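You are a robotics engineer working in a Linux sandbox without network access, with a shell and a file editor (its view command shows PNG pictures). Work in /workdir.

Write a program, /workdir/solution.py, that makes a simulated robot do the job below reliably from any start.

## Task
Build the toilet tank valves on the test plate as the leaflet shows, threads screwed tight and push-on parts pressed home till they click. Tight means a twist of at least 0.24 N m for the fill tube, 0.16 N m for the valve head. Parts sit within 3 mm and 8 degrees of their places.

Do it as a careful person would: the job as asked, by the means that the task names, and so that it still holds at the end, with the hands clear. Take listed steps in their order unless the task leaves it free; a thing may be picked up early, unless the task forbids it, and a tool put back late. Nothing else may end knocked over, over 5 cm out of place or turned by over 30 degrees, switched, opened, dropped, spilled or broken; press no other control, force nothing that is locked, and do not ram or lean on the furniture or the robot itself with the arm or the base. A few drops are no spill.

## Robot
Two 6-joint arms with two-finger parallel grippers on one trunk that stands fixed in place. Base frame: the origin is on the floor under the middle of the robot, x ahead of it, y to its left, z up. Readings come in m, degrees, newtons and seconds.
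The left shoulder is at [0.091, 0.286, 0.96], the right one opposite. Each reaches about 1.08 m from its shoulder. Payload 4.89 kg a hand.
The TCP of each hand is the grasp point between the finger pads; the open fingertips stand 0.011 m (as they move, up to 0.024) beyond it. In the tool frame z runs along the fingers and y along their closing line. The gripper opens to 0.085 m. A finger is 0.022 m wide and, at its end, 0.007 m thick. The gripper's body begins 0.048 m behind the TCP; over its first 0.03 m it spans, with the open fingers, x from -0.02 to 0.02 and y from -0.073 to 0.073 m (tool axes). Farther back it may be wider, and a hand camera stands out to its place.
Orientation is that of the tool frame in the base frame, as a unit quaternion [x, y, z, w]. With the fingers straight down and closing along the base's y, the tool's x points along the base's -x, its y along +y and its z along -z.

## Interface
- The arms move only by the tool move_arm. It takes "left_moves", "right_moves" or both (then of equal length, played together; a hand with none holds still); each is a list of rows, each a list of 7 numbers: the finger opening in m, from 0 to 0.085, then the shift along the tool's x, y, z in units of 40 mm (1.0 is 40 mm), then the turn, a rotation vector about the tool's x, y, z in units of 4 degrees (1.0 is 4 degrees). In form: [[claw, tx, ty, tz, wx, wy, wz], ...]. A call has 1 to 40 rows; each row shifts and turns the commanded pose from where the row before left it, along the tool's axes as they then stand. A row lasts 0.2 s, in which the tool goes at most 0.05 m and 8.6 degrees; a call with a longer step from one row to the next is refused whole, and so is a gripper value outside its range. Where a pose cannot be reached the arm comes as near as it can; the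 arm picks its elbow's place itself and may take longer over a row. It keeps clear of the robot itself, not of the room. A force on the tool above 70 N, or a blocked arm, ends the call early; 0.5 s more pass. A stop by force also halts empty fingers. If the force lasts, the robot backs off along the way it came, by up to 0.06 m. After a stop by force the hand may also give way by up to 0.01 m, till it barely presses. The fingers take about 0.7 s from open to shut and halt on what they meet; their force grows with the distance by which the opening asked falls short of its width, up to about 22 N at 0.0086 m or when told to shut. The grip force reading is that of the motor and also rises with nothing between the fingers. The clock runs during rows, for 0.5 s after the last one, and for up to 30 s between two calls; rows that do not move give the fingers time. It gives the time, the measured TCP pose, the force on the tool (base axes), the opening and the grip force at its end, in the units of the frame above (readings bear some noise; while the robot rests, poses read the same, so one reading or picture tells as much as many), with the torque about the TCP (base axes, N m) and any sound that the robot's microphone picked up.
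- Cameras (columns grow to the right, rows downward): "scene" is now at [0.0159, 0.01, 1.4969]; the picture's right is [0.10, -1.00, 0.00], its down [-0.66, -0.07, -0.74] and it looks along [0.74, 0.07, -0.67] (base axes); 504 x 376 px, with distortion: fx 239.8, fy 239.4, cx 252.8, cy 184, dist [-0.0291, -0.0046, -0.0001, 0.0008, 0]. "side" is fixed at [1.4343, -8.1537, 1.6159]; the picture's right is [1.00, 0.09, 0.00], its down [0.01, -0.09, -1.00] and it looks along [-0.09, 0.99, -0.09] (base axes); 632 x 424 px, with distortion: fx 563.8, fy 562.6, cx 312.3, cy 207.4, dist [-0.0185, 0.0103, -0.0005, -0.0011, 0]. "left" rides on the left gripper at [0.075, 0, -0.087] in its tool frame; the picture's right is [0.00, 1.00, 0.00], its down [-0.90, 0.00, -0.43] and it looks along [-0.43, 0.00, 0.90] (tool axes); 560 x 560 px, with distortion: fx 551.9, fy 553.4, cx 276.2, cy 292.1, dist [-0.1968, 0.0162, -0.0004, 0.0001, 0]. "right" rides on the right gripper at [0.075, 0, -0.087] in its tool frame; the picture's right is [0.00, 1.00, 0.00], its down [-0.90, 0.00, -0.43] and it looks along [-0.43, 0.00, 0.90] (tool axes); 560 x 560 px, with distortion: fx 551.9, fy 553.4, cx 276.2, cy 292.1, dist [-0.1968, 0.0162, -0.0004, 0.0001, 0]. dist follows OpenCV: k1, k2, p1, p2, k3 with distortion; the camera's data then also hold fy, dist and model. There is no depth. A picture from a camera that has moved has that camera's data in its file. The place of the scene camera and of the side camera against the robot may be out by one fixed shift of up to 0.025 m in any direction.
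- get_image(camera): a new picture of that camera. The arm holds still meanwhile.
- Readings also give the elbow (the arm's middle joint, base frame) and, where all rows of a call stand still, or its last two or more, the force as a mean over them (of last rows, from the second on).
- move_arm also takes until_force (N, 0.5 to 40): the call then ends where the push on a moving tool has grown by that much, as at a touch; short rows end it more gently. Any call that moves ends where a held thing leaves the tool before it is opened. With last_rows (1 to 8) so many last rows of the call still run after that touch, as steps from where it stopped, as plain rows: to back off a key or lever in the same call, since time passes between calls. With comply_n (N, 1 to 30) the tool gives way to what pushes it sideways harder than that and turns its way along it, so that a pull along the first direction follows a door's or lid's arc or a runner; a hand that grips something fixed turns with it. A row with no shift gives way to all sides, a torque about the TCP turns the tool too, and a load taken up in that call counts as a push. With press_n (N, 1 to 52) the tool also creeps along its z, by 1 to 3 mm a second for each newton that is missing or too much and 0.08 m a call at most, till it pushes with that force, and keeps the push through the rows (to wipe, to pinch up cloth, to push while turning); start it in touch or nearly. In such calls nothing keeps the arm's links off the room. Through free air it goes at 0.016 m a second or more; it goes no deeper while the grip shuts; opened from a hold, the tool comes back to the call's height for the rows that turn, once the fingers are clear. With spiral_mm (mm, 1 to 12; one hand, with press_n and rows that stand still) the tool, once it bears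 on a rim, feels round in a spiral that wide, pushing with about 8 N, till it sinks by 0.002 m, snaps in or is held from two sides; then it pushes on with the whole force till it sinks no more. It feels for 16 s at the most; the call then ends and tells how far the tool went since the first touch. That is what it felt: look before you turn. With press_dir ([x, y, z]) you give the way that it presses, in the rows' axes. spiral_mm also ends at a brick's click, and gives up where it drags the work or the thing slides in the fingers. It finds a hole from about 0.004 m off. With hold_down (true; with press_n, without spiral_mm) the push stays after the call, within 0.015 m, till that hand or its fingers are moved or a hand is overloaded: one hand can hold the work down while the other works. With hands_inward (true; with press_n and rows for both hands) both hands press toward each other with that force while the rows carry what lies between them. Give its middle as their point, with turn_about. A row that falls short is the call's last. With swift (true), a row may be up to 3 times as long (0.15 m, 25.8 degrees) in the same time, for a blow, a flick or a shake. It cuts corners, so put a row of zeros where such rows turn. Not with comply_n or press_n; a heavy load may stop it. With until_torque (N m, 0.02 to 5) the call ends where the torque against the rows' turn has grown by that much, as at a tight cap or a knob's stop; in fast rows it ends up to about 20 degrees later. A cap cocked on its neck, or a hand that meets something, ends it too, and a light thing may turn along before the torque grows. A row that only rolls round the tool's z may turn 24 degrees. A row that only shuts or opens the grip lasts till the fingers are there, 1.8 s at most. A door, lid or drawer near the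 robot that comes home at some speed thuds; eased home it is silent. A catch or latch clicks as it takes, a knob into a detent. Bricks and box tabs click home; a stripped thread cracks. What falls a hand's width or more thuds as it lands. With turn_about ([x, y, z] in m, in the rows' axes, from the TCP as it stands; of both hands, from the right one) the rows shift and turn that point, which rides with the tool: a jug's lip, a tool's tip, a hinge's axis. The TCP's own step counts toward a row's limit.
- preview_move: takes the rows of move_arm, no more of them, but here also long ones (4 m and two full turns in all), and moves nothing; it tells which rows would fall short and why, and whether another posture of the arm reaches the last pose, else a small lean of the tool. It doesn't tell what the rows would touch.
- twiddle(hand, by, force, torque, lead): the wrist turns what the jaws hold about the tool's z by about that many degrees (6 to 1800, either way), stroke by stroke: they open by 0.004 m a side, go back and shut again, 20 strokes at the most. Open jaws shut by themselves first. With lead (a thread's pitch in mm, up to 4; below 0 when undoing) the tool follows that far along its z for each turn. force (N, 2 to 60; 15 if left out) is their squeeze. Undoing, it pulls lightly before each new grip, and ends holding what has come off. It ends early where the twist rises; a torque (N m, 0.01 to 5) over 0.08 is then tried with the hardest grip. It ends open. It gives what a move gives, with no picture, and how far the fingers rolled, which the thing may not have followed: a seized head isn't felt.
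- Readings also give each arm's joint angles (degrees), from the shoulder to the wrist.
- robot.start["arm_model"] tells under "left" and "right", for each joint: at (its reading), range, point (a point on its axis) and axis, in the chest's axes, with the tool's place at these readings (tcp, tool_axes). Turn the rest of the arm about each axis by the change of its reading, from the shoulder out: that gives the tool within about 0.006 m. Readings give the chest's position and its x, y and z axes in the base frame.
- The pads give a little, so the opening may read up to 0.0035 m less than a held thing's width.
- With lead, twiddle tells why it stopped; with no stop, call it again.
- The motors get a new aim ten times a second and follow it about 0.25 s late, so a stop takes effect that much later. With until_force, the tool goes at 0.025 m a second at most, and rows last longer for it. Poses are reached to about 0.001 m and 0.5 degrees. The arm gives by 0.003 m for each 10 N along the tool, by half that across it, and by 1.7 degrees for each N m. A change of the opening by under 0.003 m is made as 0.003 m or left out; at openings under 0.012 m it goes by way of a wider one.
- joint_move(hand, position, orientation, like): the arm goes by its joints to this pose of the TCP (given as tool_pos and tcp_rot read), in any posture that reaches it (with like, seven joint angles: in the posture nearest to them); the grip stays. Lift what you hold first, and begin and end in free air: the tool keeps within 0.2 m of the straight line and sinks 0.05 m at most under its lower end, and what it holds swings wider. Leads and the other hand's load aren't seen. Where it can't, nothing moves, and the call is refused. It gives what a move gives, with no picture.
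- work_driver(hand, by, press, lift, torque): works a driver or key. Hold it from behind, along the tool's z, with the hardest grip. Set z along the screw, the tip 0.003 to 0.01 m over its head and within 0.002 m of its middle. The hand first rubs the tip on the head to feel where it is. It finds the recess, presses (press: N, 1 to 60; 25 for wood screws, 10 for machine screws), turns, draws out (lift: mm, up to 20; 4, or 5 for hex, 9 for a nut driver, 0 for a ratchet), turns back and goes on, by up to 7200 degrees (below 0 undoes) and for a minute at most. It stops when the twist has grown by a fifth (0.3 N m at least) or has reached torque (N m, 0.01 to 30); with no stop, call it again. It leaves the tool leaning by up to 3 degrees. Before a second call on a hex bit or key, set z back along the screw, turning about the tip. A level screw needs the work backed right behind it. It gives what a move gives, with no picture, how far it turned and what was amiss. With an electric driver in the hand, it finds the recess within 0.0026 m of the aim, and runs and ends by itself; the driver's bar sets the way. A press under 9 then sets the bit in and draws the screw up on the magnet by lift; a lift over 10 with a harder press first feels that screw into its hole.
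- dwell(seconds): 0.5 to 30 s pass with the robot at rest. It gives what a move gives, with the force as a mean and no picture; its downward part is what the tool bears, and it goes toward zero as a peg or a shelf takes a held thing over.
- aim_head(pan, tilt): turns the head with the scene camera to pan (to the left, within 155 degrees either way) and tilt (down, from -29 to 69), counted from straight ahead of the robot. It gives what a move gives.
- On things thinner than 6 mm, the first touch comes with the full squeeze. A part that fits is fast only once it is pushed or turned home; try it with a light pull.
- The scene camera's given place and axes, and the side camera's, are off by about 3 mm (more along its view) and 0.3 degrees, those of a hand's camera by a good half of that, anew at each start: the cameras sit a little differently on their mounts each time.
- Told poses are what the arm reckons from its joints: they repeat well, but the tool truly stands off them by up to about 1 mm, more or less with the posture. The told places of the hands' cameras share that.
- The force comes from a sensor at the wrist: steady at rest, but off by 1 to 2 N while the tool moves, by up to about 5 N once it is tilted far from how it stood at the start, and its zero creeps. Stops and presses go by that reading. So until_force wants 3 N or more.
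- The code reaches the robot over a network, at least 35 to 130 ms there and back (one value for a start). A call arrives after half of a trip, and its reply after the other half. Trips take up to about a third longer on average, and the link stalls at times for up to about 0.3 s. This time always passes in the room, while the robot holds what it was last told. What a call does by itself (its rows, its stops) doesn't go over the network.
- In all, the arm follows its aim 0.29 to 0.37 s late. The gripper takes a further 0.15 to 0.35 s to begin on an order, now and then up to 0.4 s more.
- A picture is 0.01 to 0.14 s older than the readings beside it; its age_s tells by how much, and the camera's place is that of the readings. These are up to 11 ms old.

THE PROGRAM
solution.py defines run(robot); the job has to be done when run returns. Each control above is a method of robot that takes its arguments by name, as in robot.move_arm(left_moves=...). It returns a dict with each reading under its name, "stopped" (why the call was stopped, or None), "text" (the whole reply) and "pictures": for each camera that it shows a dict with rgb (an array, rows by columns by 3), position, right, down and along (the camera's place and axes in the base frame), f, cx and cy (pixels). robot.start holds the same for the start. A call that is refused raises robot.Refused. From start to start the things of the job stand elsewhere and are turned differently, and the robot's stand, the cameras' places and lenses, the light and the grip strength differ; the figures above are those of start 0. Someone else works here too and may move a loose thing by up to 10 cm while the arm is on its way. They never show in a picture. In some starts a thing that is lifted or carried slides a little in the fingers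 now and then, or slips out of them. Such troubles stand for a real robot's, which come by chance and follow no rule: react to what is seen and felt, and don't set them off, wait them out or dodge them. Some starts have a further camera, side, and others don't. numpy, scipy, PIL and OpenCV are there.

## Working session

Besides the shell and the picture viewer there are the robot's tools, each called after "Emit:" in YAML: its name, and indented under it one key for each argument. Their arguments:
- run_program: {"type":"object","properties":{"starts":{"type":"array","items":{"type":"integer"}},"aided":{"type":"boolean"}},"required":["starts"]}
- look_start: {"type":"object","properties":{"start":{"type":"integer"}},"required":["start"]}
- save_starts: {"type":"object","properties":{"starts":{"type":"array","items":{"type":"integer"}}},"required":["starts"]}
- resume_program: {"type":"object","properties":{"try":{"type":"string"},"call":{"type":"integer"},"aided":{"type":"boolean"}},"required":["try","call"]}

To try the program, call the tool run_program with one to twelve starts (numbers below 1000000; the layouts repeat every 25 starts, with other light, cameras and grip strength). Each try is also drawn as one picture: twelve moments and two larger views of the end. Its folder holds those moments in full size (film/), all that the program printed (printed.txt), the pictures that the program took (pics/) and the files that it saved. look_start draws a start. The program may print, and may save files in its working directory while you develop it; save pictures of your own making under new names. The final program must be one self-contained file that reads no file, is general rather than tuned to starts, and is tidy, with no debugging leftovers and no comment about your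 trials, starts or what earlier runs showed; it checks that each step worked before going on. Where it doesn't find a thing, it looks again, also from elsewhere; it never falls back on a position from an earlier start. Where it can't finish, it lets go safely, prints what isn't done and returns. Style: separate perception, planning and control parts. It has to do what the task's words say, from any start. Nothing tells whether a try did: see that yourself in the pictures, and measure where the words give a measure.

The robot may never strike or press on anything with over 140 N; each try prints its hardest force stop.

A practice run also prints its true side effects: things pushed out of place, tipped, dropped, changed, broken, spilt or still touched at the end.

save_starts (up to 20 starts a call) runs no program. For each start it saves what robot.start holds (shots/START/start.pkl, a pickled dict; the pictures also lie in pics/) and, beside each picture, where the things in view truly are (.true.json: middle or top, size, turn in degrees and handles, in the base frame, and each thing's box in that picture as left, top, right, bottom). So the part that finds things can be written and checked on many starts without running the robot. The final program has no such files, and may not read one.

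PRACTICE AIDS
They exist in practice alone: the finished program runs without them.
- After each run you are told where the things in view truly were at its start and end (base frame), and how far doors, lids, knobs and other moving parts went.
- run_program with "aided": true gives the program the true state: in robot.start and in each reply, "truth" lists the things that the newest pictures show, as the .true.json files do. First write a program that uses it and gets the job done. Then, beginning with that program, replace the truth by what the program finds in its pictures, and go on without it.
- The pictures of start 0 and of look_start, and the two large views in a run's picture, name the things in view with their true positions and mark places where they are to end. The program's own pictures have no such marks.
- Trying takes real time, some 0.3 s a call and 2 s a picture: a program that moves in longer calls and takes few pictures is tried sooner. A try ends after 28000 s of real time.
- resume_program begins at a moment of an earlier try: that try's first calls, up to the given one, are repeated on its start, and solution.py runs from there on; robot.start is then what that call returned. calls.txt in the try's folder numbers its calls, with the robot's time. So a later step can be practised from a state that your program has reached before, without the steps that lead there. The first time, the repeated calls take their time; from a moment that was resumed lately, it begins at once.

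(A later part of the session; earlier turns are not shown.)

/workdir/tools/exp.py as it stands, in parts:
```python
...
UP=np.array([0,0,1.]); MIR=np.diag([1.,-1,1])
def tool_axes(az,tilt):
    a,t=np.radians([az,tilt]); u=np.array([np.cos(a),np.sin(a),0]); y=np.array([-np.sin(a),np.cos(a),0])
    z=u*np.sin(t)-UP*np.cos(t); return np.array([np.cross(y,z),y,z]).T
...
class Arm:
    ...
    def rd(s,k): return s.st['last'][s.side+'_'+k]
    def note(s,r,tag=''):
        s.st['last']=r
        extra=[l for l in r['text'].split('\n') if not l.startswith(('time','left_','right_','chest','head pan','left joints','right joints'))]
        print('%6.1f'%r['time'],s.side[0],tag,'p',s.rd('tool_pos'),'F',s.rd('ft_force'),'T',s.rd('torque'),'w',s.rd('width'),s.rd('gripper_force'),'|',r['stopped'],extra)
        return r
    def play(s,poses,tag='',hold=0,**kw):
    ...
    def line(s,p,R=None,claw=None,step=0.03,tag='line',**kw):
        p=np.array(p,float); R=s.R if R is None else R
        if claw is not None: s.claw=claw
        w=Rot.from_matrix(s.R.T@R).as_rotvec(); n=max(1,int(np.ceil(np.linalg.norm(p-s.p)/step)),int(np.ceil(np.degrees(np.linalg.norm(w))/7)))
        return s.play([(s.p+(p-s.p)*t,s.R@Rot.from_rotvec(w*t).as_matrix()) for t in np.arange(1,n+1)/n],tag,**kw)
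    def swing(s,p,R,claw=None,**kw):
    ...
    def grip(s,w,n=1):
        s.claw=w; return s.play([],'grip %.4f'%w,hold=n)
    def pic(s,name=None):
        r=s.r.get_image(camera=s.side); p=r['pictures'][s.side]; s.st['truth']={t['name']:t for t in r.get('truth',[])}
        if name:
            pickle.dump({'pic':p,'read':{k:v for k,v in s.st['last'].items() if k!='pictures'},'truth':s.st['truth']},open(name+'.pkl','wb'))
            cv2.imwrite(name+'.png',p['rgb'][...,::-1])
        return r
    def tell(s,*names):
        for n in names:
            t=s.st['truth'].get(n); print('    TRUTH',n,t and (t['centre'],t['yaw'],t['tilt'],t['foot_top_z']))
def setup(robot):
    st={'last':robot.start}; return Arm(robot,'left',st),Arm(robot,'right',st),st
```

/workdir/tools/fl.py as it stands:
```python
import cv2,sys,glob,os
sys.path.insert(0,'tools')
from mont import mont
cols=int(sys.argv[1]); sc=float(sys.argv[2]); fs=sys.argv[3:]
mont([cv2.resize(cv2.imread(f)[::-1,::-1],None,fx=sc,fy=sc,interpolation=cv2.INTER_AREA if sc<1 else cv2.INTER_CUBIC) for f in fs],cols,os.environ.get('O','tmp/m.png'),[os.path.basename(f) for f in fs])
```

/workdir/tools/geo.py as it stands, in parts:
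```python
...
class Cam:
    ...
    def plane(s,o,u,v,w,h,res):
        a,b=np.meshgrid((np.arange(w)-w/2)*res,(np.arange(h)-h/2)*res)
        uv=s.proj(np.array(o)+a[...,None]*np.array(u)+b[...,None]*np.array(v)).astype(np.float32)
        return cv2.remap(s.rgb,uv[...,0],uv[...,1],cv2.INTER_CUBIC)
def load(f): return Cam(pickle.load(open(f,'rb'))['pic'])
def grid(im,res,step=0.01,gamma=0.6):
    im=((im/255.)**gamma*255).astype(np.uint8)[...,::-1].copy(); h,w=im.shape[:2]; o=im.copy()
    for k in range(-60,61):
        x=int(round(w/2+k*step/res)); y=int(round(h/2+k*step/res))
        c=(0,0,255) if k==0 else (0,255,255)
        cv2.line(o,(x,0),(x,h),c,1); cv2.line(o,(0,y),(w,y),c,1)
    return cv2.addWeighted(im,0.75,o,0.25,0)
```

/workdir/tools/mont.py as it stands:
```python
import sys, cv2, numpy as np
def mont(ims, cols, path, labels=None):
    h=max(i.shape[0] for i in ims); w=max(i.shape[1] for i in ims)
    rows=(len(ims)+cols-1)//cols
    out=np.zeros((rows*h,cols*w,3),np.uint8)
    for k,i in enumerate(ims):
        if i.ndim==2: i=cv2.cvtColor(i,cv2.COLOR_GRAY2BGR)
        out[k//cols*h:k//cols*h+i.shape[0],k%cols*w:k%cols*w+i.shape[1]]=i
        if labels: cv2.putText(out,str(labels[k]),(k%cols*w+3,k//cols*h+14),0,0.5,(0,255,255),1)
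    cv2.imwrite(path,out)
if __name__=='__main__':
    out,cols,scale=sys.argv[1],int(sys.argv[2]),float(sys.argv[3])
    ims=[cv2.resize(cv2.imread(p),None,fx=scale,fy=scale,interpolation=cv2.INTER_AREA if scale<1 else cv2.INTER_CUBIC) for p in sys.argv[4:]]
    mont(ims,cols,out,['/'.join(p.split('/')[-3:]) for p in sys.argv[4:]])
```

```bash
cd /workdir; sed -i "s/r\['stopped'\],extra)/(r['stopped'] or '')[:110],[e for e in extra if e!=r['stopped']] or '')/" tools/exp.py; head -12 runs/006_start6/printed.txt | cut -c1-150; d=runs/006_start6; python3 tools/fl.py 5 0.6 $d/fing85.png $d/fing40.png $d/fing0.png $d/g0.png $d/g1.png $d/g_30.png $d/g2.png $d/g3.png $d/g4.png $d/g5.png
```

```text
   2.1 r swing p [0.6399, -0.2404, 0.7999] F [0.0, 0.9, 0.1] T [-0.11, 0.0, 0.02] w 0.085 0.1 | None []
   4.0 r line p [0.6398, -0.2397, 0.7753] F [0.3, 0.7, 0.4] T [-0.11, 0.04, 0.01] w 0.085 0.1 | None []
   7.8 r line p [0.6398, -0.2396, 0.751] F [0.5, 1.0, 0.5] T [-0.14, 0.1, 0.02] w 0.085 0.1 | stopped in row 16 (right hand): the force on the tool ch
   9.7 r line p [0.6396, -0.2397, 0.7752] F [1.2, 0.9, -0.1] T [-0.12, 0.16, -0.02] w 0.0601 0.1 | None []
  12.5 r line p [0.64, -0.2397, 0.7589] F [0.0, 0.7, 0.7] T [-0.09, 0.02, 0.02] w 0.0601 0.5 | stopped in row 10 (right hand): the force on the tool c
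  14.3 r line p [0.6397, -0.2406, 0.7749] F [0.4, 0.5, -0.5] T [-0.07, 0.07, -0.02] w 0.0402 0.0 | None []
  16.7 r line p [0.64, -0.2405, 0.7626] F [-0.2, 0.9, 0.6] T [-0.12, -0.03, 0.01] w 0.0402 0.1 | stopped in row 8 (right hand): the force on the tool 
  18.6 r line p [0.6395, -0.2399, 0.775] F [0.6, 0.6, -1.1] T [-0.09, 0.09, -0.03] w 0.0199 0.1 | None []
  20.9 r line p [0.6404, -0.2399, 0.7643] F [0.6, 1.0, 0.3] T [-0.15, 0.1, 0.01] w 0.0199 0.2 | stopped in row 8 (right hand): the force on the tool c
  22.7 r line p [0.6399, -0.2397, 0.7753] F [0.0, 0.3, 0.1] T [-0.04, 0.0, -0.01] w 0.0 32.0 | None []
  25.0 r line p [0.6398, -0.2396, 0.7641] F [0.7, 0.1, 0.2] T [0.0, 0.11, 0.0] w 0.0 31.9 | stopped in row 8 (right hand): the force on the tool chang
  26.3 r line p [0.6399, -0.24, 0.8499] F [-0.1, 0.6, -1.3] T [-0.07, 0.0, 0.0] w 0.0601 0.1 | None []
```

View /workdir/tmp/m.png

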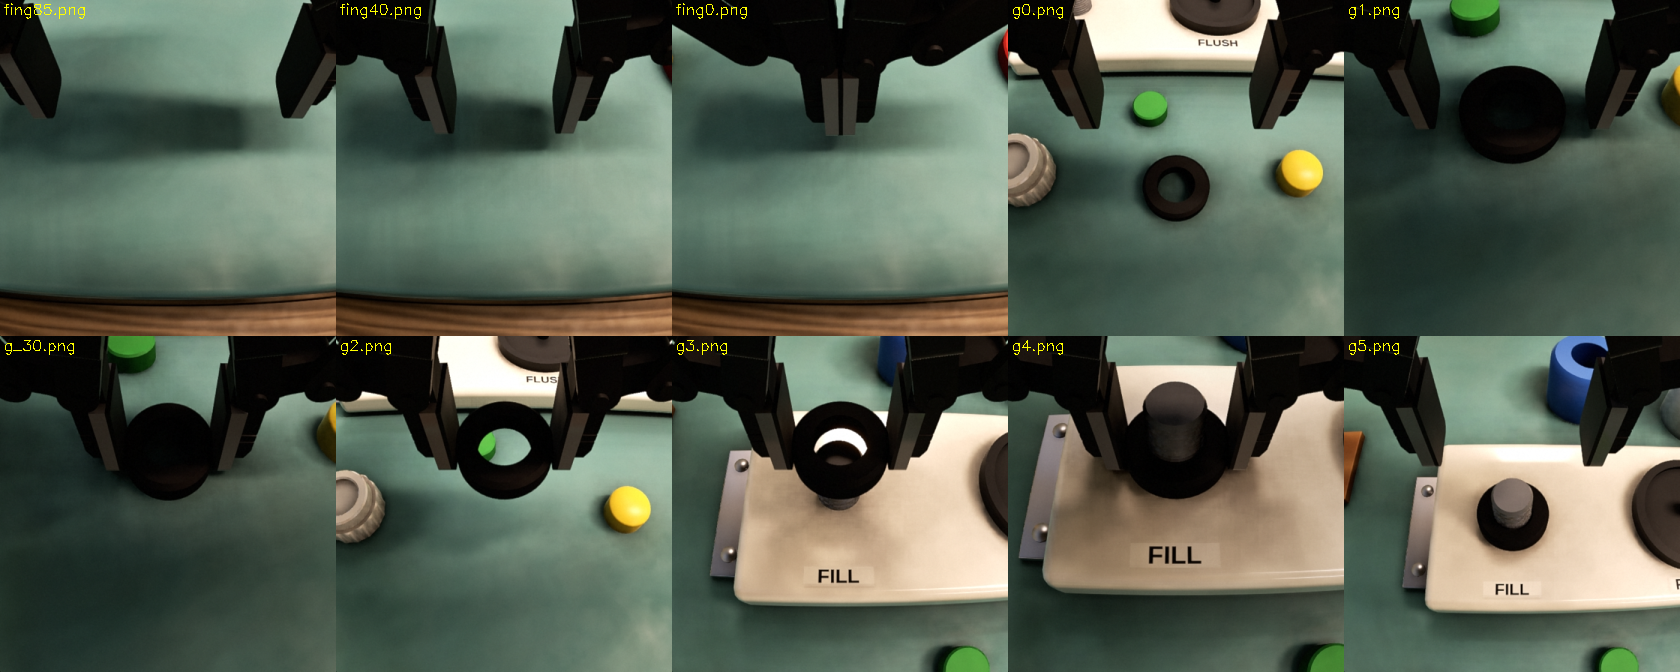

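```bash
cd /workdir; cat >> tools/exp.py <<'E'
def tip(w): return 0.0244-0.057*(1-np.sqrt(1-((w/2-0.0055)/0.057)**2))
def at(G,R,w,d): return np.array(G)+R[:,2]*(d-tip(w))
E
cat tools/exp.py > solution.py; cat >> solution.py <<'E'
def run(robot):
    L,R,st=setup(robot)
    D=tool_axes(0,0)
    R.swing([0.6,-0.3,1.0],D)
    A=np.array([np.cos(np.radians(130)),np.sin(np.radians(130)),0])
    G=np.array([0.73,0.351,0.755])+A*0.03
    T=tool_axes(130,-47); p=at(G,T,0.028,0.006)
    L.swing(p+[0,0,0.15],T,claw=0.05); L.line(p+[0,0,0.06]); L.pic('t0')
    L.line(p,step=0.01); L.pic('t1'); L.grip(0.0); L.pic('t2'); L.line(p+[0,0,0.2]); L.pic('t3'); L.tell('fill tube')
    T=tool_axes(-25,45); G=np.array([0.82,0.025,0.81+0.0975]); p=at(G,T,0.028,0.006)
    L.swing(p+[0,0,0.06],T); L.line(p,T); L.pic('t4'); L.tell('fill tube')
    R.swing([0.62,-0.15,0.86],tool_axes(40,30)); R.pic('t4r')
    L.line(p-[0,0,0.04],step=0.002,until_force=6); R.pic('t5r'); R.tell('fill tube')
    L.grip(0.05); R.pic('t6r'); R.tell('fill tube')
    L.line(L.p-T[:,2]*0.06); R.pic('t7r'); R.tell('fill tube')
E
```

```text
(no output)
```

Emit:
resume_program:
  try: "runs/006_start6"
  call: 41
  aided: true

```text
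start 6: the program ran to its end; ended at 81 s after 21 calls; force stops 0; side effects: none; picture: runs/007_start6/film.png
truly, at the start (base frame, m): shank gasket middle [0.674, -0.055, 0.745], turned 23.0 degrees; float cup middle [0.937, -0.032, 0.764], turned -166.0 degrees; valve seal middle [0.732, -0.036, 0.746], turned 78.0 degrees; flush seal middle [0.68, -0.353, 0.745], turned -98.0 degrees; flush canister middle [0.92, -0.128, 0.782], turned -129.0 degrees; fill tube middle [0.73, 0.351, 0.756], turned 130.0 degrees; valve head middle [0.683, 0.048, 0.753], turned 141.0 degrees; valve cap middle [1.053, 0.2, 0.751], turned 173.0 degrees; guide post middle [0.87, 0.25, 0.81], turned -90.0 degrees; stop knob middle [0.682, -0.135, 0.749], turned -115.0 degrees; overflow tube middle [0.87, 0.18, 0.808], turned -90.0 degrees
truly, at the end (base frame, m): shank gasket middle [0.819, 0.025, 0.771], turned 24.0 degrees; float cup middle [0.937, -0.032, 0.764], turned -166.0 degrees; valve seal middle [0.732, -0.036, 0.746], turned 78.0 degrees; flush canister middle [0.92, -0.128, 0.782], turned -129.0 degrees; fill tube middle [0.82, 0.025, 0.849], turned 155.0 degrees; valve head middle [0.683, 0.048, 0.753], turned 141.0 degrees; valve cap middle [1.053, 0.2, 0.751], turned 173.0 degrees; guide post middle [0.87, 0.25, 0.81], turned -90.0 degrees; stop knob middle [0.682, -0.135, 0.749], turned -115.0 degrees; overflow tube middle [0.87, 0.18, 0.808], turned -90.0 degrees; leaflet middle [1.164, -0.125, 0.873], turned -102.0 degrees
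  53.4 r swing p [0.6002, -0.2995, 1.0005] F [0.4, -0.1, -0.7] T [0.01, 0.06, -0.01] w 0.0558 0.1 |  
  57.9 l swing p [0.702, 0.3841, 0.9172] F [0.2, -1.8, -0.7] T [0.15, -0.03, 0.09] w 0.0503 0.1 |  
  59.4 l line p [0.7019, 0.3842, 0.8269] F [-0.4, -2.1, -0.1] T [0.21, -0.04, 0.15] w 0.0503 0.1 |  
  61.4 l line p [0.7031, 0.3837, 0.7677] F [0.2, -1.9, -0.6] T [0.15, -0.04, 0.09] w 0.0503 0.1 |  
  63.0 l grip 0.0000 p [0.7031, 0.3837, 0.7676] F [0.2, -1.4, -0.2] T [0.13, -0.02, 0.06] w 0.0269 42.8 |  
  65.1 l line p [0.7026, 0.3835, 0.9672] F [-0.1, -2.1, -1.5] T [0.15, -0.09, 0.11] w 0.0269 42.8 |  
    TRUTH fill tube ([0.73, 0.351, 0.955], 145.0, 92, [0.935, 0.976])
  70.3 l swing p [0.8096, 0.0307, 0.9803] F [-0.3, -1.4, -1.0] T [0.12, -0.06, 0.09] w 0.0269 42.9 |  
  71.6 l line p [0.8083, 0.0309, 0.9199] F [0.4, -1.4, -0.9] T [0.13, 0.02, 0.08] w 0.0269 42.4 |  
    TRUTH fill tube ([0.821, 0.026, 0.877], 155.0, 0, [0.81, 0.945])
  73.9 r swing p [0.62, -0.1504, 0.8599] F [0.6, 0.9, 0.5] T [-0.1, 0.1, -0.02] w 0.0558 0.1 |  
  78.1 l line p [0.8076, 0.0301, 0.8919] F [-0.4, -1.9, -0.2] T [0.14, -0.03, 0.13] w 0.0269 43.1 | stopped in row 17 (left hand): the force on the tool changed by as much as was asked; the commanded pose now l 
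    TRUTH fill tube ([0.82, 0.025, 0.849], 155.0, 0, [0.782, 0.917])
  79.5 l grip 0.0500 p [0.8086, 0.0303, 0.8917] F [-0.4, -1.9, -0.5] T [0.17, -0.08, 0.15] w 0.0503 0.0 |  
    TRUTH fill tube ([0.82, 0.025, 0.849], 155.0, 0, [0.782, 0.917])
  80.7 l line p [0.7704, 0.0483, 0.9343] F [0.2, -1.7, -0.5] T [0.16, -0.02, 0.12] w 0.0503 0.0 |  
    TRUTH fill tube ([0.82, 0.025, 0.849], 155.0, 0, [0.782, 0.917])
```

```bash
cd /workdir; cat tools/exp.py > solution.py; cat >> solution.py <<'E'
def run(robot):
    L,R,st=setup(robot)
    D=tool_axes(-20,0)
    L.line(L.p+[0,0,0.04]); L.swing([0.82,0.025,0.97],D,claw=0.045); L.line([0.82,0.025,0.903],D); 
    for i in range(8):
        r=robot.twiddle(hand='left',by=240,force=20,torque=0.3,lead=2); L.note(r,'twiddle'); print(L.rd('joint angles'))
        R.pic('tw%d'%i); R.tell('fill tube','shank gasket')
        if i and abs(st['truth']['fill tube']['yaw']-last)<5: break
        last=st['truth']['fill tube']['yaw']
    print(r['text'])
E
tail -3 runs/007_start6/calls.txt
```

```text
60 79.6 s get_image
61 80.7 s move_arm
62 80.7 s get_image
```

Emit:
resume_program:
  try: "runs/007_start6"
  call: 61
  aided: true

```text
start 6: the program ran to its end; ended at 209 s after 15 calls; force stops 0; side effects: none; picture: runs/008_start6/film.png
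truly, at the start (base frame, m): shank gasket middle [0.674, -0.055, 0.745], turned 23.0 degrees; float cup middle [0.937, -0.032, 0.764], turned -166.0 degrees; valve seal middle [0.732, -0.036, 0.746], turned 78.0 degrees; flush seal middle [0.68, -0.353, 0.745], turned -98.0 degrees; flush canister middle [0.92, -0.128, 0.782], turned -129.0 degrees; fill tube middle [0.73, 0.351, 0.756], turned 130.0 degrees; valve head middle [0.683, 0.048, 0.753], turned 141.0 degrees; valve cap middle [1.053, 0.2, 0.751], turned 173.0 degrees; guide post middle [0.87, 0.25, 0.81], turned -90.0 degrees; stop knob middle [0.682, -0.135, 0.749], turned -115.0 degrees; overflow tube middle [0.87, 0.18, 0.808], turned -90.0 degrees
truly, at the end (base frame, m): shank gasket middle [0.819, 0.025, 0.771], turned 24.0 degrees; float cup middle [0.937, -0.032, 0.764], turned -166.0 degrees; valve seal middle [0.732, -0.036, 0.746], turned 78.0 degrees; flush canister middle [0.92, -0.128, 0.782], turned -129.0 degrees; fill tube middle [0.82, 0.025, 0.843], turned 142.0 degrees; valve head middle [0.683, 0.048, 0.753], turned 141.0 degrees; valve cap middle [1.053, 0.2, 0.751], turned 173.0 degrees; guide post middle [0.87, 0.25, 0.81], turned -90.0 degrees; stop knob middle [0.682, -0.135, 0.749], turned -115.0 degrees; overflow tube middle [0.87, 0.18, 0.808], turned -90.0 degrees; leaflet middle [1.164, -0.125, 0.873], turned -102.0 degrees
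    TRUTH shank gasket ([0.819, 0.025, 0.771], 24.0, 0, [0.766, 0.776])
 151.4 l twiddle p [0.8193, 0.0246, 0.8992] F [0.1, -0.7, 0.5] T [0.09, 0.01, 0.01] w 0.0394 0.1 |  ['fingers rolled: 240.0', 'strokes: 3']
[18.7, 57.3, 0.0, 39.6, 96.8, 90.7, -1.0]
    TRUTH fill tube ([0.82, 0.025, 0.845], 155.0, 0, [0.778, 0.913])
    TRUTH shank gasket ([0.819, 0.025, 0.771], 24.0, 0, [0.766, 0.776])
 170.6 l twiddle p [0.8196, 0.0245, 0.8983] F [-0.4, -0.4, 0.1] T [0.04, -0.05, -0.01] w 0.0394 0.1 |  ['fingers rolled: 240.0', 'strokes: 3']
[18.8, 56.9, 0.0, 40.7, 98.1, 91.2, -61.0]
    TRUTH fill tube ([0.82, 0.025, 0.844], -86.0, 0, [0.777, 0.912])
    TRUTH shank gasket ([0.819, 0.025, 0.771], 24.0, 0, [0.766, 0.776])
 196.5 l twiddle p [0.8196, 0.0245, 0.8981] F [-0.3, -0.5, 0.4] T [0.06, -0.02, -0.01] w 0.0394 0.0 | the twist at the wrist rose to the torque asked for ['fingers rolled: 112.0', 'strokes: 4', 'stopped: the twist at the wrist rose to the torque asked for']
[18.5, 56.9, 0.0, 40.8, 98.0, 90.2, -11.9]
    TRUTH fill tube ([0.82, 0.025, 0.843], 142.0, 0, [0.776, 0.911])
    TRUTH shank gasket ([0.819, 0.025, 0.771], 24.0, 0, [0.766, 0.776])
 208.6 l twiddle p [0.8199, 0.0244, 0.8983] F [0.0, -0.5, 0.0] T [0.06, 0.01, 0.0] w 0.0394 0.1 | the twist at the wrist rose to the torque asked for ['fingers rolled: 0.0', 'strokes: 2', 'stopped: the twist at the wrist rose to the torque asked for']
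[18.5, 56.9, 0.0, 40.7, 98.0, 89.9, -12.6]
    TRUTH fill tube ([0.82, 0.025, 0.843], 142.0, 0, [0.776, 0.911])
    TRUTH shank gasket ([0.819, 0.025, 0.771], 24.0, 0, [0.766, 0.776])
time: 208.6
left_tool_pos: [0.8199, 0.0244, 0.8983]
left_tcp_rot: [0.268, 0.963, -0.001, 0.002]
left_ft_force: [0.0, -0.5, 0.0]
left_mean force: [0.12, -0.55, -0.03]
left_torque: [0.06, 0.01, 0.0]
left_width: 0.0394
left_gripper_force: 0.1
left_joint angles: [18.5, 56.9, 0.0, 40.7, 98.0, 89.9, -12.6]
left_elbow: [0.3961, 0.3011, 1.192]
right_tool_pos: [0.6201, -0.1505, 0.86]
right_tcp_rot: [-0.33, 0.908, 0.089, 0.241]
right_ft_force: [0.8, 1.0, 0.5]
right_mean force: [0.69, 0.91, 0.58]
right_torque: [-0.14, 0.11, -0.02]
right_width: 0.0558
right_gripper_force: 0.0
right_joint angles: [6.9, 24.0, 0.0, 121.0, 170.7, 74.2, -29.4]
right_elbow: [0.231, -0.3919, 1.348]
chest position: [-0.0002, -0.0002, 0.9601]
chest axes: [[1.0, 0.0, 0.0], [0.0, 1.0, 0.0], [0.0, 0.0, 1.0]]
head pan, tilt: [-1.5, 43.8]
fingers rolled: 0.0
strokes: 2
stopped: the twist at the wrist rose to the torque asked for
```

```bash
cd /workdir; cut -c1-250 runs/008_start6/printed.txt | head -14; d=runs/007_start6; python3 tools/fl.py 4 0.7 $d/t0.png $d/t1.png $d/t2.png $d/t3.png $d/t4.png $d/t4r.png $d/t7r.png runs/008_start6/tw4.png
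```

```text
  81.8 l line p [0.7703, 0.0481, 0.9741] F [0.1, -1.7, -0.8] T [0.15, -0.05, 0.12] w 0.0503 0.0 |  
  83.7 l swing p [0.8201, 0.0248, 0.9703] F [-0.6, -0.1, 0.2] T [0.02, -0.08, -0.01] w 0.0452 0.1 |  
  84.9 l line p [0.8199, 0.0247, 0.9033] F [-0.5, -0.2, 0.4] T [0.02, -0.08, -0.01] w 0.0452 0.0 |  
 104.9 l twiddle p [0.82, 0.0247, 0.9015] F [0.0, 0.2, 0.3] T [-0.04, 0.0, 0.0] w 0.0394 0.0 |  ['fingers rolled: 240.0', 'strokes: 3']
[18.6, 57.3, 0.0, 39.4, 96.5, 90.3, -61.4]
    TRUTH fill tube ([0.82, 0.025, 0.848], -85.0, 0, [0.781, 0.916])
    TRUTH shank gasket ([0.819, 0.025, 0.771], 24.0, 0, [0.766, 0.776])
 124.0 l twiddle p [0.8194, 0.0242, 0.9001] F [0.1, -0.6, 0.3] T [0.09, 0.03, -0.01] w 0.0394 0.0 |  ['fingers rolled: 240.0', 'strokes: 3']
[18.6, 57.2, 0.0, 39.9, 97.0, 90.1, -121.4]
    TRUTH fill tube ([0.82, 0.025, 0.847], 35.0, 0, [0.779, 0.914])
    TRUTH shank gasket ([0.819, 0.025, 0.771], 24.0, 0, [0.766, 0.776])
 151.4 l twiddle p [0.8193, 0.0246, 0.8992] F [0.1, -0.7, 0.5] T [0.09, 0.01, 0.01] w 0.0394 0.1 |  ['fingers rolled: 240.0', 'strokes: 3']
[18.7, 57.3, 0.0, 39.6, 96.8, 90.7, -1.0]
    TRUTH fill tube ([0.82, 0.025, 0.845], 155.0, 0, [0.778, 0.913])
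```

View /workdir/tmp/m.png

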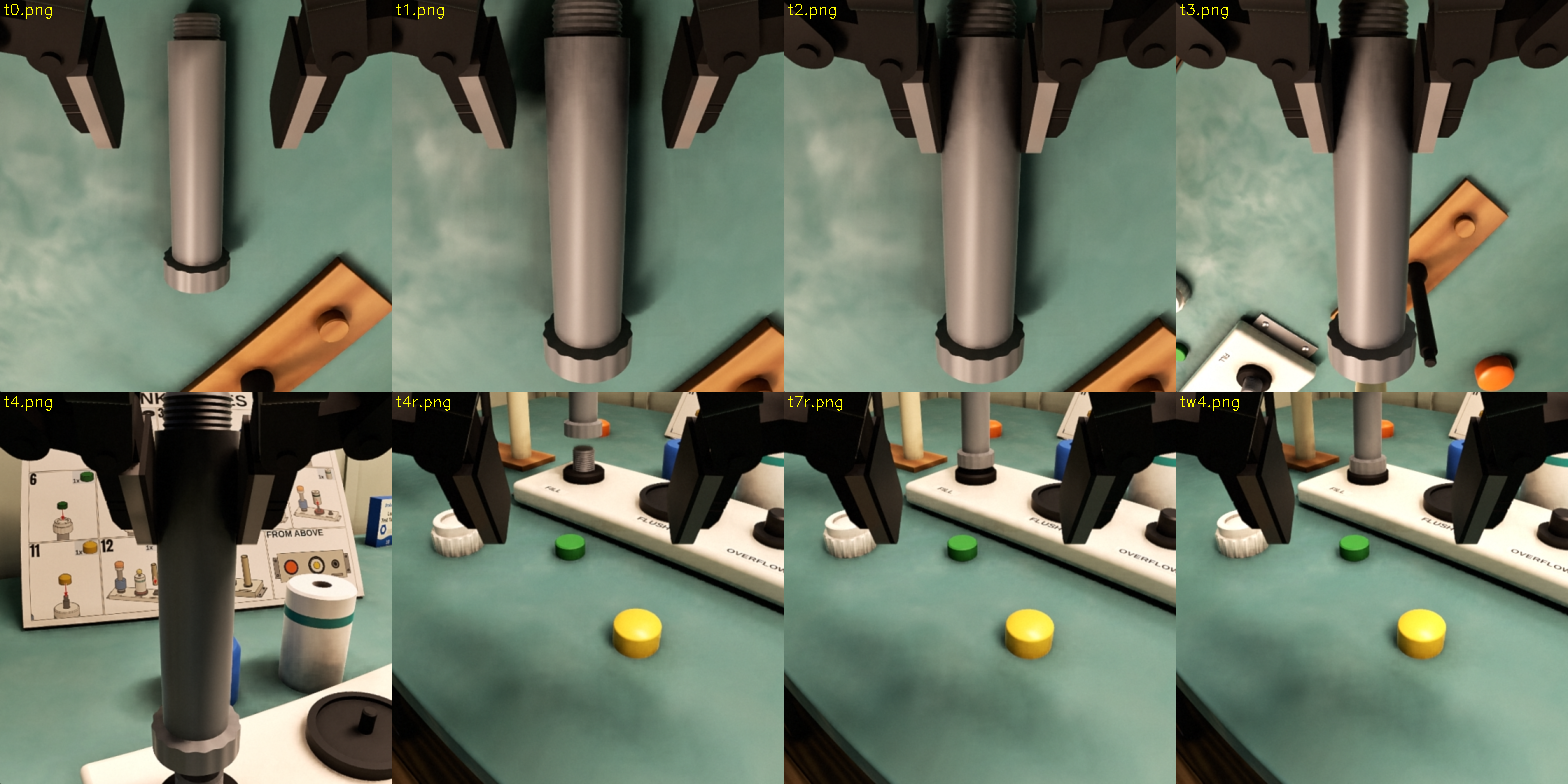

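```bash
cd /workdir; cat tools/exp.py > solution.py; cat >> solution.py <<'E'
def run(robot):
    L,R,st=setup(robot)
    R.swing([0.5,-0.25,1.1],tool_axes(90,64.5))
    for nm,az,w in (('side',0,0.04),('front',90,0.085),('front40',90,0.04),('front0',90,0.015),('back',-90,0.04)):
        L.swing([0.5,0.1,1.0],tool_axes(az,0),claw=w,hold=4); R.pic('h_'+nm)
E
```

```text
(no output)
```

Emit:
run_program:
  starts: [6]
  aided: true

```text
start 6: the program ran to its end; ended at 20 s after 11 calls; force stops 0; side effects: none; picture: runs/009_start6/film.png
truly, at the start (base frame, m): shank gasket middle [0.674, -0.055, 0.745], turned 23.0 degrees; float cup middle [0.937, -0.032, 0.764], turned -166.0 degrees; valve seal middle [0.732, -0.036, 0.746], turned 78.0 degrees; flush seal middle [0.68, -0.353, 0.745], turned -98.0 degrees; flush canister middle [0.92, -0.128, 0.782], turned -129.0 degrees; fill tube middle [0.73, 0.351, 0.756], turned 130.0 degrees; valve head middle [0.683, 0.048, 0.753], turned 141.0 degrees; valve cap middle [1.053, 0.2, 0.751], turned 173.0 degrees; guide post middle [0.87, 0.25, 0.81], turned -90.0 degrees; stop knob middle [0.682, -0.135, 0.749], turned -115.0 degrees; overflow tube middle [0.87, 0.18, 0.808], turned -90.0 degrees
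truly, at the end (base frame, m): shank gasket middle [0.674, -0.055, 0.745], turned 23.0 degrees; float cup middle [0.937, -0.032, 0.764], turned -166.0 degrees; valve seal middle [0.732, -0.036, 0.746], turned 78.0 degrees; flush seal middle [0.68, -0.353, 0.745], turned -98.0 degrees; flush canister middle [0.92, -0.128, 0.782], turned -129.0 degrees; fill tube middle [0.73, 0.351, 0.756], turned 130.0 degrees; valve head middle [0.683, 0.048, 0.753], turned 141.0 degrees; valve cap middle [1.053, 0.2, 0.751], turned 173.0 degrees; guide post middle [0.87, 0.25, 0.81], turned -90.0 degrees; stop knob middle [0.682, -0.135, 0.749], turned -115.0 degrees; overflow tube middle [0.87, 0.18, 0.808], turned -90.0 degrees
   4.1 r swing p [0.4998, -0.25, 1.1002] F [-0.8, 1.2, 2.0] T [-0.27, -0.09, -0.14] w 0.085 0.1 |  
   6.4 l swing p [0.5, 0.1005, 0.9993] F [0.4, 0.1, 0.2] T [0.0, 0.06, 0.0] w 0.0398 0.1 |  
  10.4 l swing p [0.4999, 0.1003, 1.0007] F [-0.3, -0.3, 0.4] T [0.02, -0.04, -0.02] w 0.085 0.0 |  
  12.2 l swing p [0.5, 0.1001, 1.0003] F [-0.3, 0.6, 0.4] T [-0.08, -0.04, -0.01] w 0.0406 0.2 |  
  14.0 l swing p [0.5, 0.1001, 1.0003] F [-0.6, -0.2, 0.8] T [0.02, -0.09, 0.0] w 0.0152 0.0 |  
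  20.2 l swing p [0.5, 0.0999, 1.0006] F [-0.5, -0.2, 0.5] T [0.02, -0.08, -0.01] w 0.0406 0.0 |
```

```bash
cd /workdir; python3 - <<'E'
import sys; sys.path.insert(0,'tools')
from geo import *; from mont import mont
d='runs/009_start6/'
ims=[grid(load(d+'h_'+n+'.pkl').plane([0.5,0.1,1.1],[1,0,0],[0,0,-1],520,620,0.0005),0.0005,0.02,0.45) for n in ['side','front','front40','front0','back']]
mont(ims,3,'tmp/m.png')
print(load(d+'h_side.pkl').p)
E
```

```text
[ 0.4997 -0.3606  1.069 ]
```

View /workdir/tmp/m.png

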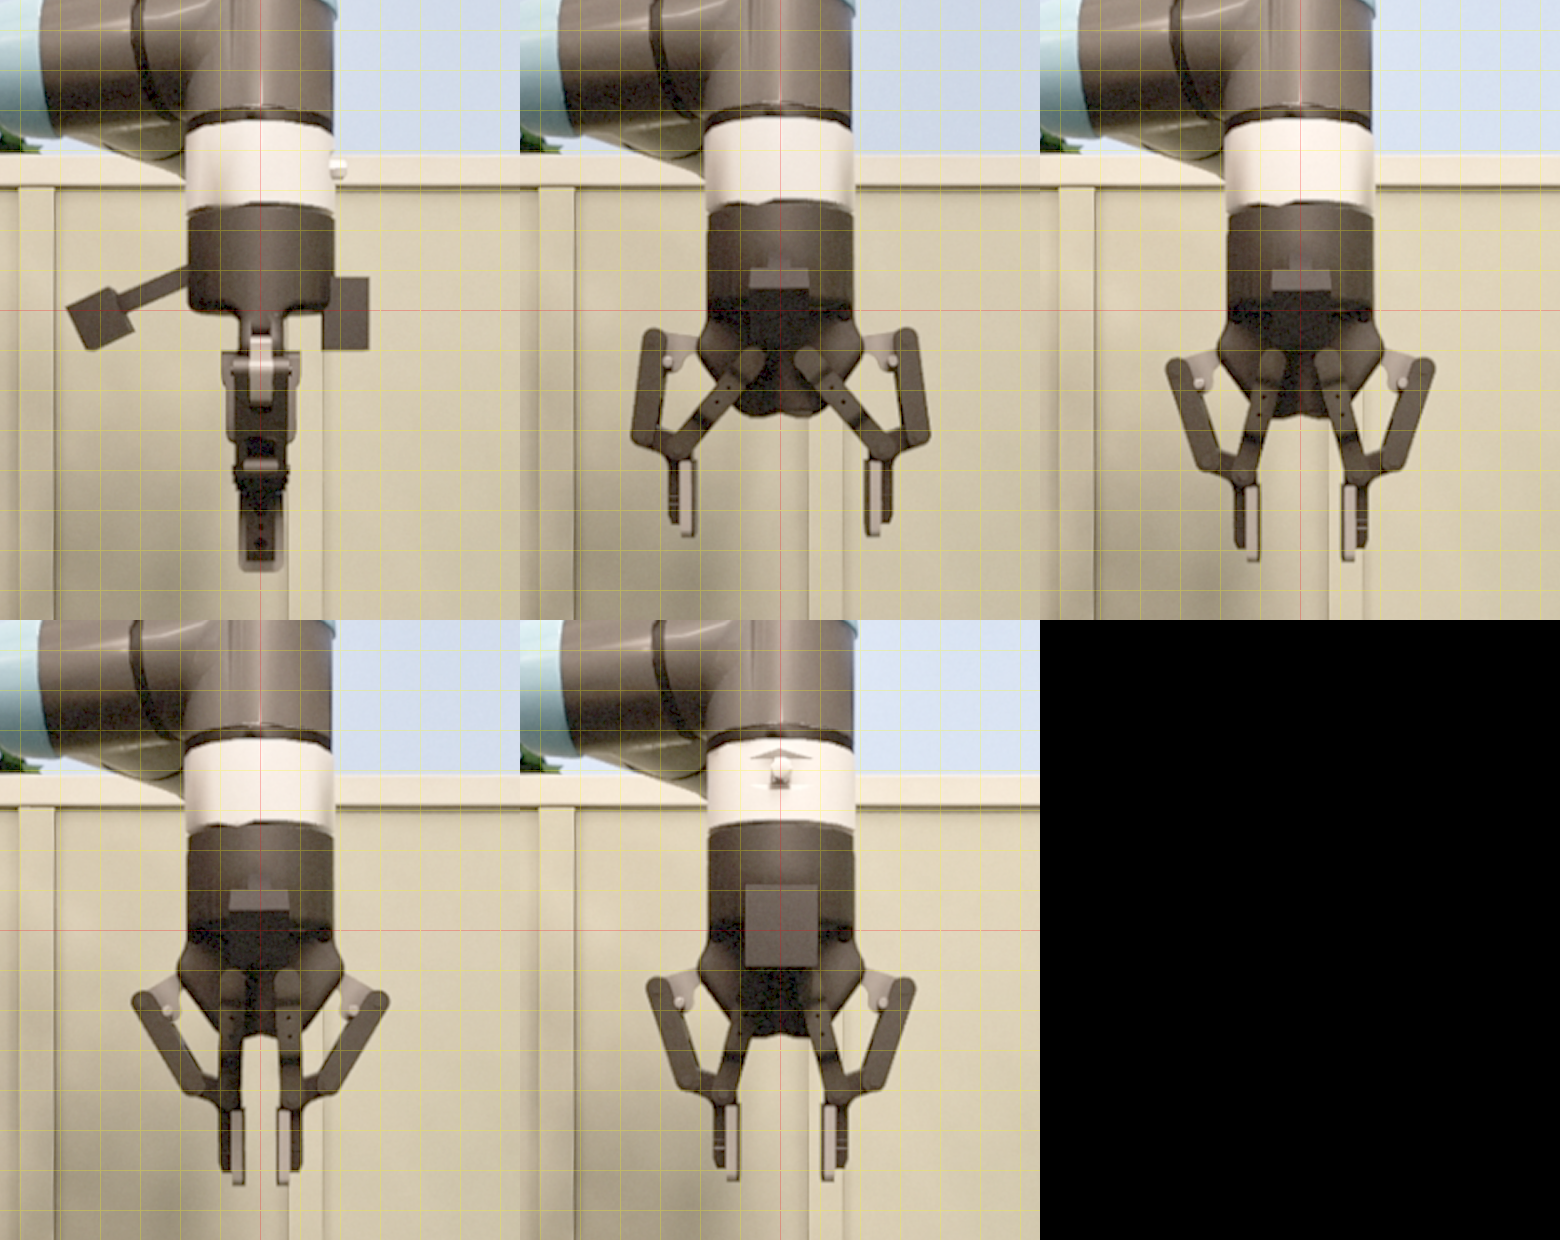

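```bash
cd /workdir; cat >> tools/exp.py <<'E'
def pick(A,xy,z0,h,T,dia,d=0.0,shut=0.0,lift=0.2,name=None):
    p=at([*xy,z0+h],T,dia,d)
    A.swing(p+[0,0,lift],T,claw=min(0.085,dia+0.02)); A.line(p+[0,0,0.02],T); A.line(p,T,step=0.01); A.grip(shut); A.line(p+[0,0,lift],T)
    if name: A.pic('held_'+name.replace(' ','_')); A.tell(name)
def put(A,xy,z0,z1,h,T,dia,d=0.0,force=6,name=None,lift=0.05):
    p=at([*xy,z0+h],T,dia,d); A.swing(p+[0,0,lift],T); A.line(p,T); A.line(p,T)
    if name: A.pic('over_'+name.replace(' ','_')); A.tell(name)
    A.line(p+[0,0,z1-z0],T,step=0.002,until_force=force); print('   base z',A.p[2]-p[2]+z0)
    if name: A.pic('on_'+name.replace(' ','_')); A.tell(name)
E
cat tools/exp.py > solution.py; cat >> solution.py <<'E'
def run(robot):
    L,R,st=setup(robot)
    D=tool_axes(0,0); S=(0.82,0.025)
    L.line(L.p+[0,0,0.08]); L.swing([0.55,0.3,1.05],D)
    R.line(R.p+[0,0,0.15])
    T=tool_axes(180,-45)
    pick(R,(0.937,-0.032),0.74,0.03,T,0.056,0.012,name='float cup')
    put(R,S,0.918,0.78,0.03,T,0.056,0.012,name='float cup',lift=0.02)
    R.grip(0.075); R.line(R.p+[0,0,0.12]); R.pic('float_done'); R.tell('float cup'); R.swing([0.6,-0.2,0.98],tool_axes(45,45))
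    T=tool_axes(-20,0)
    pick(L,(0.683,0.048),0.74,0.003,T,0.044,name='valve head')
    put(L,S,0.916,0.89,0.003,T,0.044,name='valve head',lift=0.02); R.pic('head_r')
    for i in range(8):
        r=robot.twiddle(hand='left',by=360,force=20,torque=0.2,lead=2); L.note(r,'twiddle')
        R.pic('tw%d'%i); R.tell('fill tube','valve head')
        if r['stopped']: break
    L.line(L.p+[0,0,0.05]); L.pic('head_done')
E
tail -2 runs/008_start6/calls.txt
```

```text
75 208.6 s twiddle
76 208.7 s get_image
```

Emit:
resume_program:
  try: "runs/008_start6"
  call: 75
  aided: true

```text
start 6: the program ran to its end; ended at 372 s after 41 calls; force stops 0; side effects: none; picture: runs/010_start6/film.png
truly, at the start (base frame, m): shank gasket middle [0.674, -0.055, 0.745], turned 23.0 degrees; float cup middle [0.937, -0.032, 0.764], turned -166.0 degrees; valve seal middle [0.732, -0.036, 0.746], turned 78.0 degrees; flush seal middle [0.68, -0.353, 0.745], turned -98.0 degrees; flush canister middle [0.92, -0.128, 0.782], turned -129.0 degrees; fill tube middle [0.73, 0.351, 0.756], turned 130.0 degrees; valve head middle [0.683, 0.048, 0.753], turned 141.0 degrees; valve cap middle [1.053, 0.2, 0.751], turned 173.0 degrees; guide post middle [0.87, 0.25, 0.81], turned -90.0 degrees; stop knob middle [0.682, -0.135, 0.749], turned -115.0 degrees; overflow tube middle [0.87, 0.18, 0.808], turned -90.0 degrees
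truly, at the end (base frame, m): shank gasket middle [0.819, 0.025, 0.771], turned 24.0 degrees; float cup middle [0.821, 0.025, 0.812], turned -165.0 degrees; valve seal middle [0.732, -0.036, 0.746], turned 78.0 degrees; flush seal middle [0.68, -0.353, 0.745], turned -98.0 degrees; flush canister middle [0.92, -0.129, 0.782], turned -129.0 degrees; fill tube middle [0.82, 0.025, 0.843], turned 142.0 degrees; valve head middle [0.82, 0.025, 0.912], turned 149.0 degrees; valve cap middle [1.053, 0.2, 0.751], turned 173.0 degrees; guide post middle [0.87, 0.25, 0.81], turned -90.0 degrees; stop knob middle [0.682, -0.135, 0.749], turned -115.0 degrees; overflow tube middle [0.87, 0.18, 0.808], turned -90.0 degrees; leaflet middle [1.164, -0.125, 0.873], turned -102.0 degrees
 -0.13] w 0.0757 0.1 |  
    TRUTH float cup ([0.821, 0.025, 0.812], -165.0, 0, [0.788, 0.836])
 253.0 r swing p [0.5997, -0.1999, 0.9794] F [0.6, 0.6, 1.1] T [-0.12, 0.12, -0.02] w 0.0757 0.1 |  
 255.5 l swing p [0.6831, 0.048, 0.9651] F [-0.2, -0.1, 0.1] T [0.0, -0.01, 0.0] w 0.0644 0.1 |  
 257.6 l line p [0.6829, 0.0478, 0.7845] F [-0.1, -1.0, 0.6] T [0.12, 0.0, 0.0] w 0.0644 0.0 |  
 258.6 l line p [0.6827, 0.0479, 0.7655] F [-0.3, -0.4, 0.5] T [0.04, -0.03, 0.01] w 0.0644 0.0 |  
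 260.5 l grip 0.0000 p [0.6825, 0.0478, 0.765] F [0.0, -0.7, 0.5] T [0.09, 0.02, 0.01] w 0.0445 42.4 |  
 262.6 l line p [0.6827, 0.0485, 0.966] F [0.2, -0.9, 0.0] T [0.1, 0.04, -0.01] w 0.0445 42.2 |  
    TRUTH valve head ([0.683, 0.049, 0.954], 141.0, 0, [0.941, 0.967])
 264.5 l swing p [0.8203, 0.0249, 0.9603] F [0.1, -0.3, -0.2] T [0.01, 0.03, -0.01] w 0.0445 42.4 |  
 265.5 l line p [0.8198, 0.0251, 0.9417] F [0.3, -0.1, 0.1] T [0.0, 0.07, -0.01] w 0.0445 42.4 |  
 266.4 l line p [0.8208, 0.0252, 0.9401] F [0.5, -0.4, 0.6] T [0.03, 0.08, 0.0] w 0.0445 43.2 |  
    TRUTH valve head ([0.821, 0.026, 0.928], 141.0, 0, [0.915, 0.941])
 268.7 l line p [0.8201, 0.0246, 0.9304] F [-0.1, 0.0, 0.4] T [-0.02, 0.04, -0.01] w 0.0445 42.7 | stopped in row 7 (left hand): the force on the tool changed by as much as was asked; the commanded pose now li 
   base z 0.9054403995615804
    TRUTH valve head ([0.82, 0.025, 0.918], 141.0, 0, [0.905, 0.931])
 299.5 l twiddle p [0.8202, 0.0243, 0.9289] F [-0.8, -0.4, 0.3] T [0.05, -0.1, -0.01] w 0.0651 0.1 |  ['fingers rolled: 360.0', 'strokes: 4']
    TRUTH fill tube ([0.82, 0.025, 0.843], 142.0, 0, [0.776, 0.911])
    TRUTH valve head ([0.82, 0.025, 0.916], 141.0, 0, [0.903, 0.929])
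 330.4 l twiddle p [0.8197, 0.0248, 0.9272] F [-0.3, -0.2, 0.1] T [0.01, -0.04, 0.0] w 0.0651 0.0 |  ['fingers rolled: 360.0', 'strokes: 4']
    TRUTH fill tube ([0.82, 0.025, 0.843], 142.0, 0, [0.776, 0.911])
    TRUTH valve head ([0.82, 0.025, 0.914], 140.0, 0, [0.901, 0.927])
 369.7 l twiddle p [0.8199, 0.0246, 0.9256] F [-0.4, 0.0, 0.0] T [-0.01, -0.05, 0.0] w 0.0647 0.1 | the twist at the wrist rose to the torque asked for ['fingers rolled: 331.0', 'strokes: 5', 'stopped: the twist at the wrist rose to the torque asked for']
    TRUTH fill tube ([0.82, 0.025, 0.843], 142.0, 0, [0.776, 0.911])
    TRUTH valve head ([0.82, 0.025, 0.912], 149.0, 0, [0.899, 0.925])
 371.5 l line p [0.8198, 0.0245, 0.9759] F [0.0, -0.3, -0.1] T [0.02, 0.01, -0.01] w 0.0 34.2 |
```

```bash
cd /workdir; cut -c1-170 runs/010_start6/printed.txt | head -22; d=runs/010_start6; python3 tools/fl.py 4 0.7 $d/held_float_cup.png $d/over_float_cup.png $d/on_float_cup.png $d/float_done.png $d/held_valve_head.png $d/over_valve_head.png $d/head_r.png $d/head_done.png
cat tools/exp.py > solution.py; cat >> solution.py <<'E'
def push(A,name,forces=(8,14,20,28,36)):
    for f in forces:
        A.play([],'press %d'%f,hold=8,press_n=f,press_dir=[float(v) for v in A.R.T@-UP]); 
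    A.pic('pressed_'+name.replace(' ','_')); A.tell(name)
def run(robot):
    L,R,st=setup(robot)
    D=tool_axes(0,0); S=(0.82,0.025); F=(0.82,-0.085); O=(0.82,-0.17)
    T=tool_axes(-60,0)
    pick(L,(0.732,-0.036),0.74,0.006,T,0.024,name='valve seal',shut=0.018,lift=0.22)
    T=tool_axes(-20,0)
    put(L,S,0.93,0.91,0.006,T,0.024,name='valve seal',lift=0.02); push(L,'valve seal',(8,14))
    L.grip(0.04); L.line(L.p+[0,0,0.04]); L.pic('seal_done'); L.tell('valve seal')
    T=tool_axes(145,-45)
    L.swing([0.7,0.2,1.05],D)
    pick(L,(1.053,0.2),0.74,0.012,tool_axes(195-40,-45),0.046,d=0.002,name='valve cap',lift=0.12)
    L.line(L.p+[-0.1,0,0.15])
    put(L,S,0.94,0.90,0.012,T,0.046,d=0.002,name='valve cap',lift=0.03); push(L,'valve cap')
    L.grip(0.065); L.line(L.p+[0,0,0.06]); L.pic('cap_done'); L.tell('valve cap')
    L.swing([0.6,0.3,1.05],D)
    pick(R,(0.68,-0.353),0.74,0.005,D,0.058,name='flush seal',shut=0.053,lift=0.1)
    put(R,F,0.80,0.76,0.005,tool_axes(90,0),0.058,name='flush seal',lift=0.02); push(R,'flush seal',(8,))
    R.grip(0.072); R.line(R.p+[0,0,0.06]); R.pic('fseal_done'); R.tell('flush seal')
E
tail -2 runs/010_start6/calls.txt
```

```text
 209.9 l line p [0.8198, 0.0244, 0.9779] F [-0.4, -0.3, -0.1] T [0.02, -0.05, -0.02] w 0.0394 0.0 |  
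 212.8 l swing p [0.5498, 0.3002, 1.0502] F [-0.1, -0.5, 0.3] T [0.06, 0.0, 0.0] w 0.0394 0.1 |  
 214.7 r line p [0.6195, -0.1504, 1.0103] F [0.5, 1.2, -0.2] T [-0.13, 0.06, -0.07] w 0.0558 0.2 |  
 219.4 r swing p [0.9317, -0.0326, 0.9752] F [0.6, 1.5, -0.2] T [-0.15, 0.03, -0.13] w 0.0764 0.1 |  
 221.3 r line p [0.9324, -0.0316, 0.7958] F [0.0, 1.3, -0.1] T [-0.13, -0.01, -0.1] w 0.0764 0.1 |  
 222.5 r line p [0.9315, -0.0316, 0.775] F [0.3, 1.1, -0.3] T [-0.12, 0.0, -0.09] w 0.0764 0.0 |  
 224.6 r grip 0.0000 p [0.9315, -0.0317, 0.7751] F [-0.2, 1.0, 0.0] T [-0.12, -0.02, -0.08] w 0.0581 42.2 |  
 226.7 r line p [0.9314, -0.0319, 0.9747] F [0.2, 1.5, -0.3] T [-0.15, 0.03, -0.16] w 0.0581 42.2 |  
    TRUTH float cup ([0.937, -0.032, 0.964], -165.0, 0, [0.94, 0.988])
 228.3 r swing p [0.8142, 0.0256, 0.9741] F [0.3, 1.7, -0.2] T [-0.17, 0.03, -0.16] w 0.0581 42.1 |  
 229.2 r line p [0.8141, 0.0247, 0.9533] F [-0.4, 1.8, -0.1] T [-0.18, -0.01, -0.17] w 0.0581 42.5 |  
 230.1 r line p [0.8155, 0.0258, 0.9531] F [0.7, 1.1, -0.2] T [-0.09, 0.06, -0.09] w 0.0581 43.1 |  
    TRUTH float cup ([0.821, 0.026, 0.942], -165.0, 0, [0.918, 0.966])
 245.3 r line p [0.8148, 0.0253, 0.8234] F [0.8, 0.7, 0.3] T [-0.07, 0.04, -0.06] w 0.0581 42.6 | stopped in row 29 (right hand): the force on the tool changed by as much
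   base z 0.7879048817540345
    TRUTH float cup ([0.821, 0.025, 0.812], -165.0, 0, [0.788, 0.836])
 246.7 r grip 0.0750 p [0.8147, 0.0254, 0.8234] F [0.0, 1.2, -0.2] T [-0.11, -0.01, -0.09] w 0.0757 0.1 |  
 248.2 r line p [0.8157, 0.0245, 0.9438] F [-0.3, 1.3, -0.2] T [-0.13, -0.05, -0.13] w 0.0757 0.1 |  
    TRUTH float cup ([0.821, 0.025, 0.812], -165.0, 0, [0.788, 0.836])
 253.0 r swing p [0.5997, -0.1999, 0.9794] F [0.6, 0.6, 1.1] T [-0.12, 0.12, -0.02] w 0.0757 0.1 |  
 255.5 l swing p [0.6831, 0.048, 0.9651] F [-0.2, -0.1, 0.1] T [0.0, -0.01, 0.0] w 0.0644 0.1 |  
 257.6 l line p [0.6829, 0.0478, 0.7845] F [-0.1, -1.0, 0.6] T [0.12, 0.0, 0.0] w 0.0644 0.0 |  
115 371.5 s move_arm
116 371.6 s get_image
```

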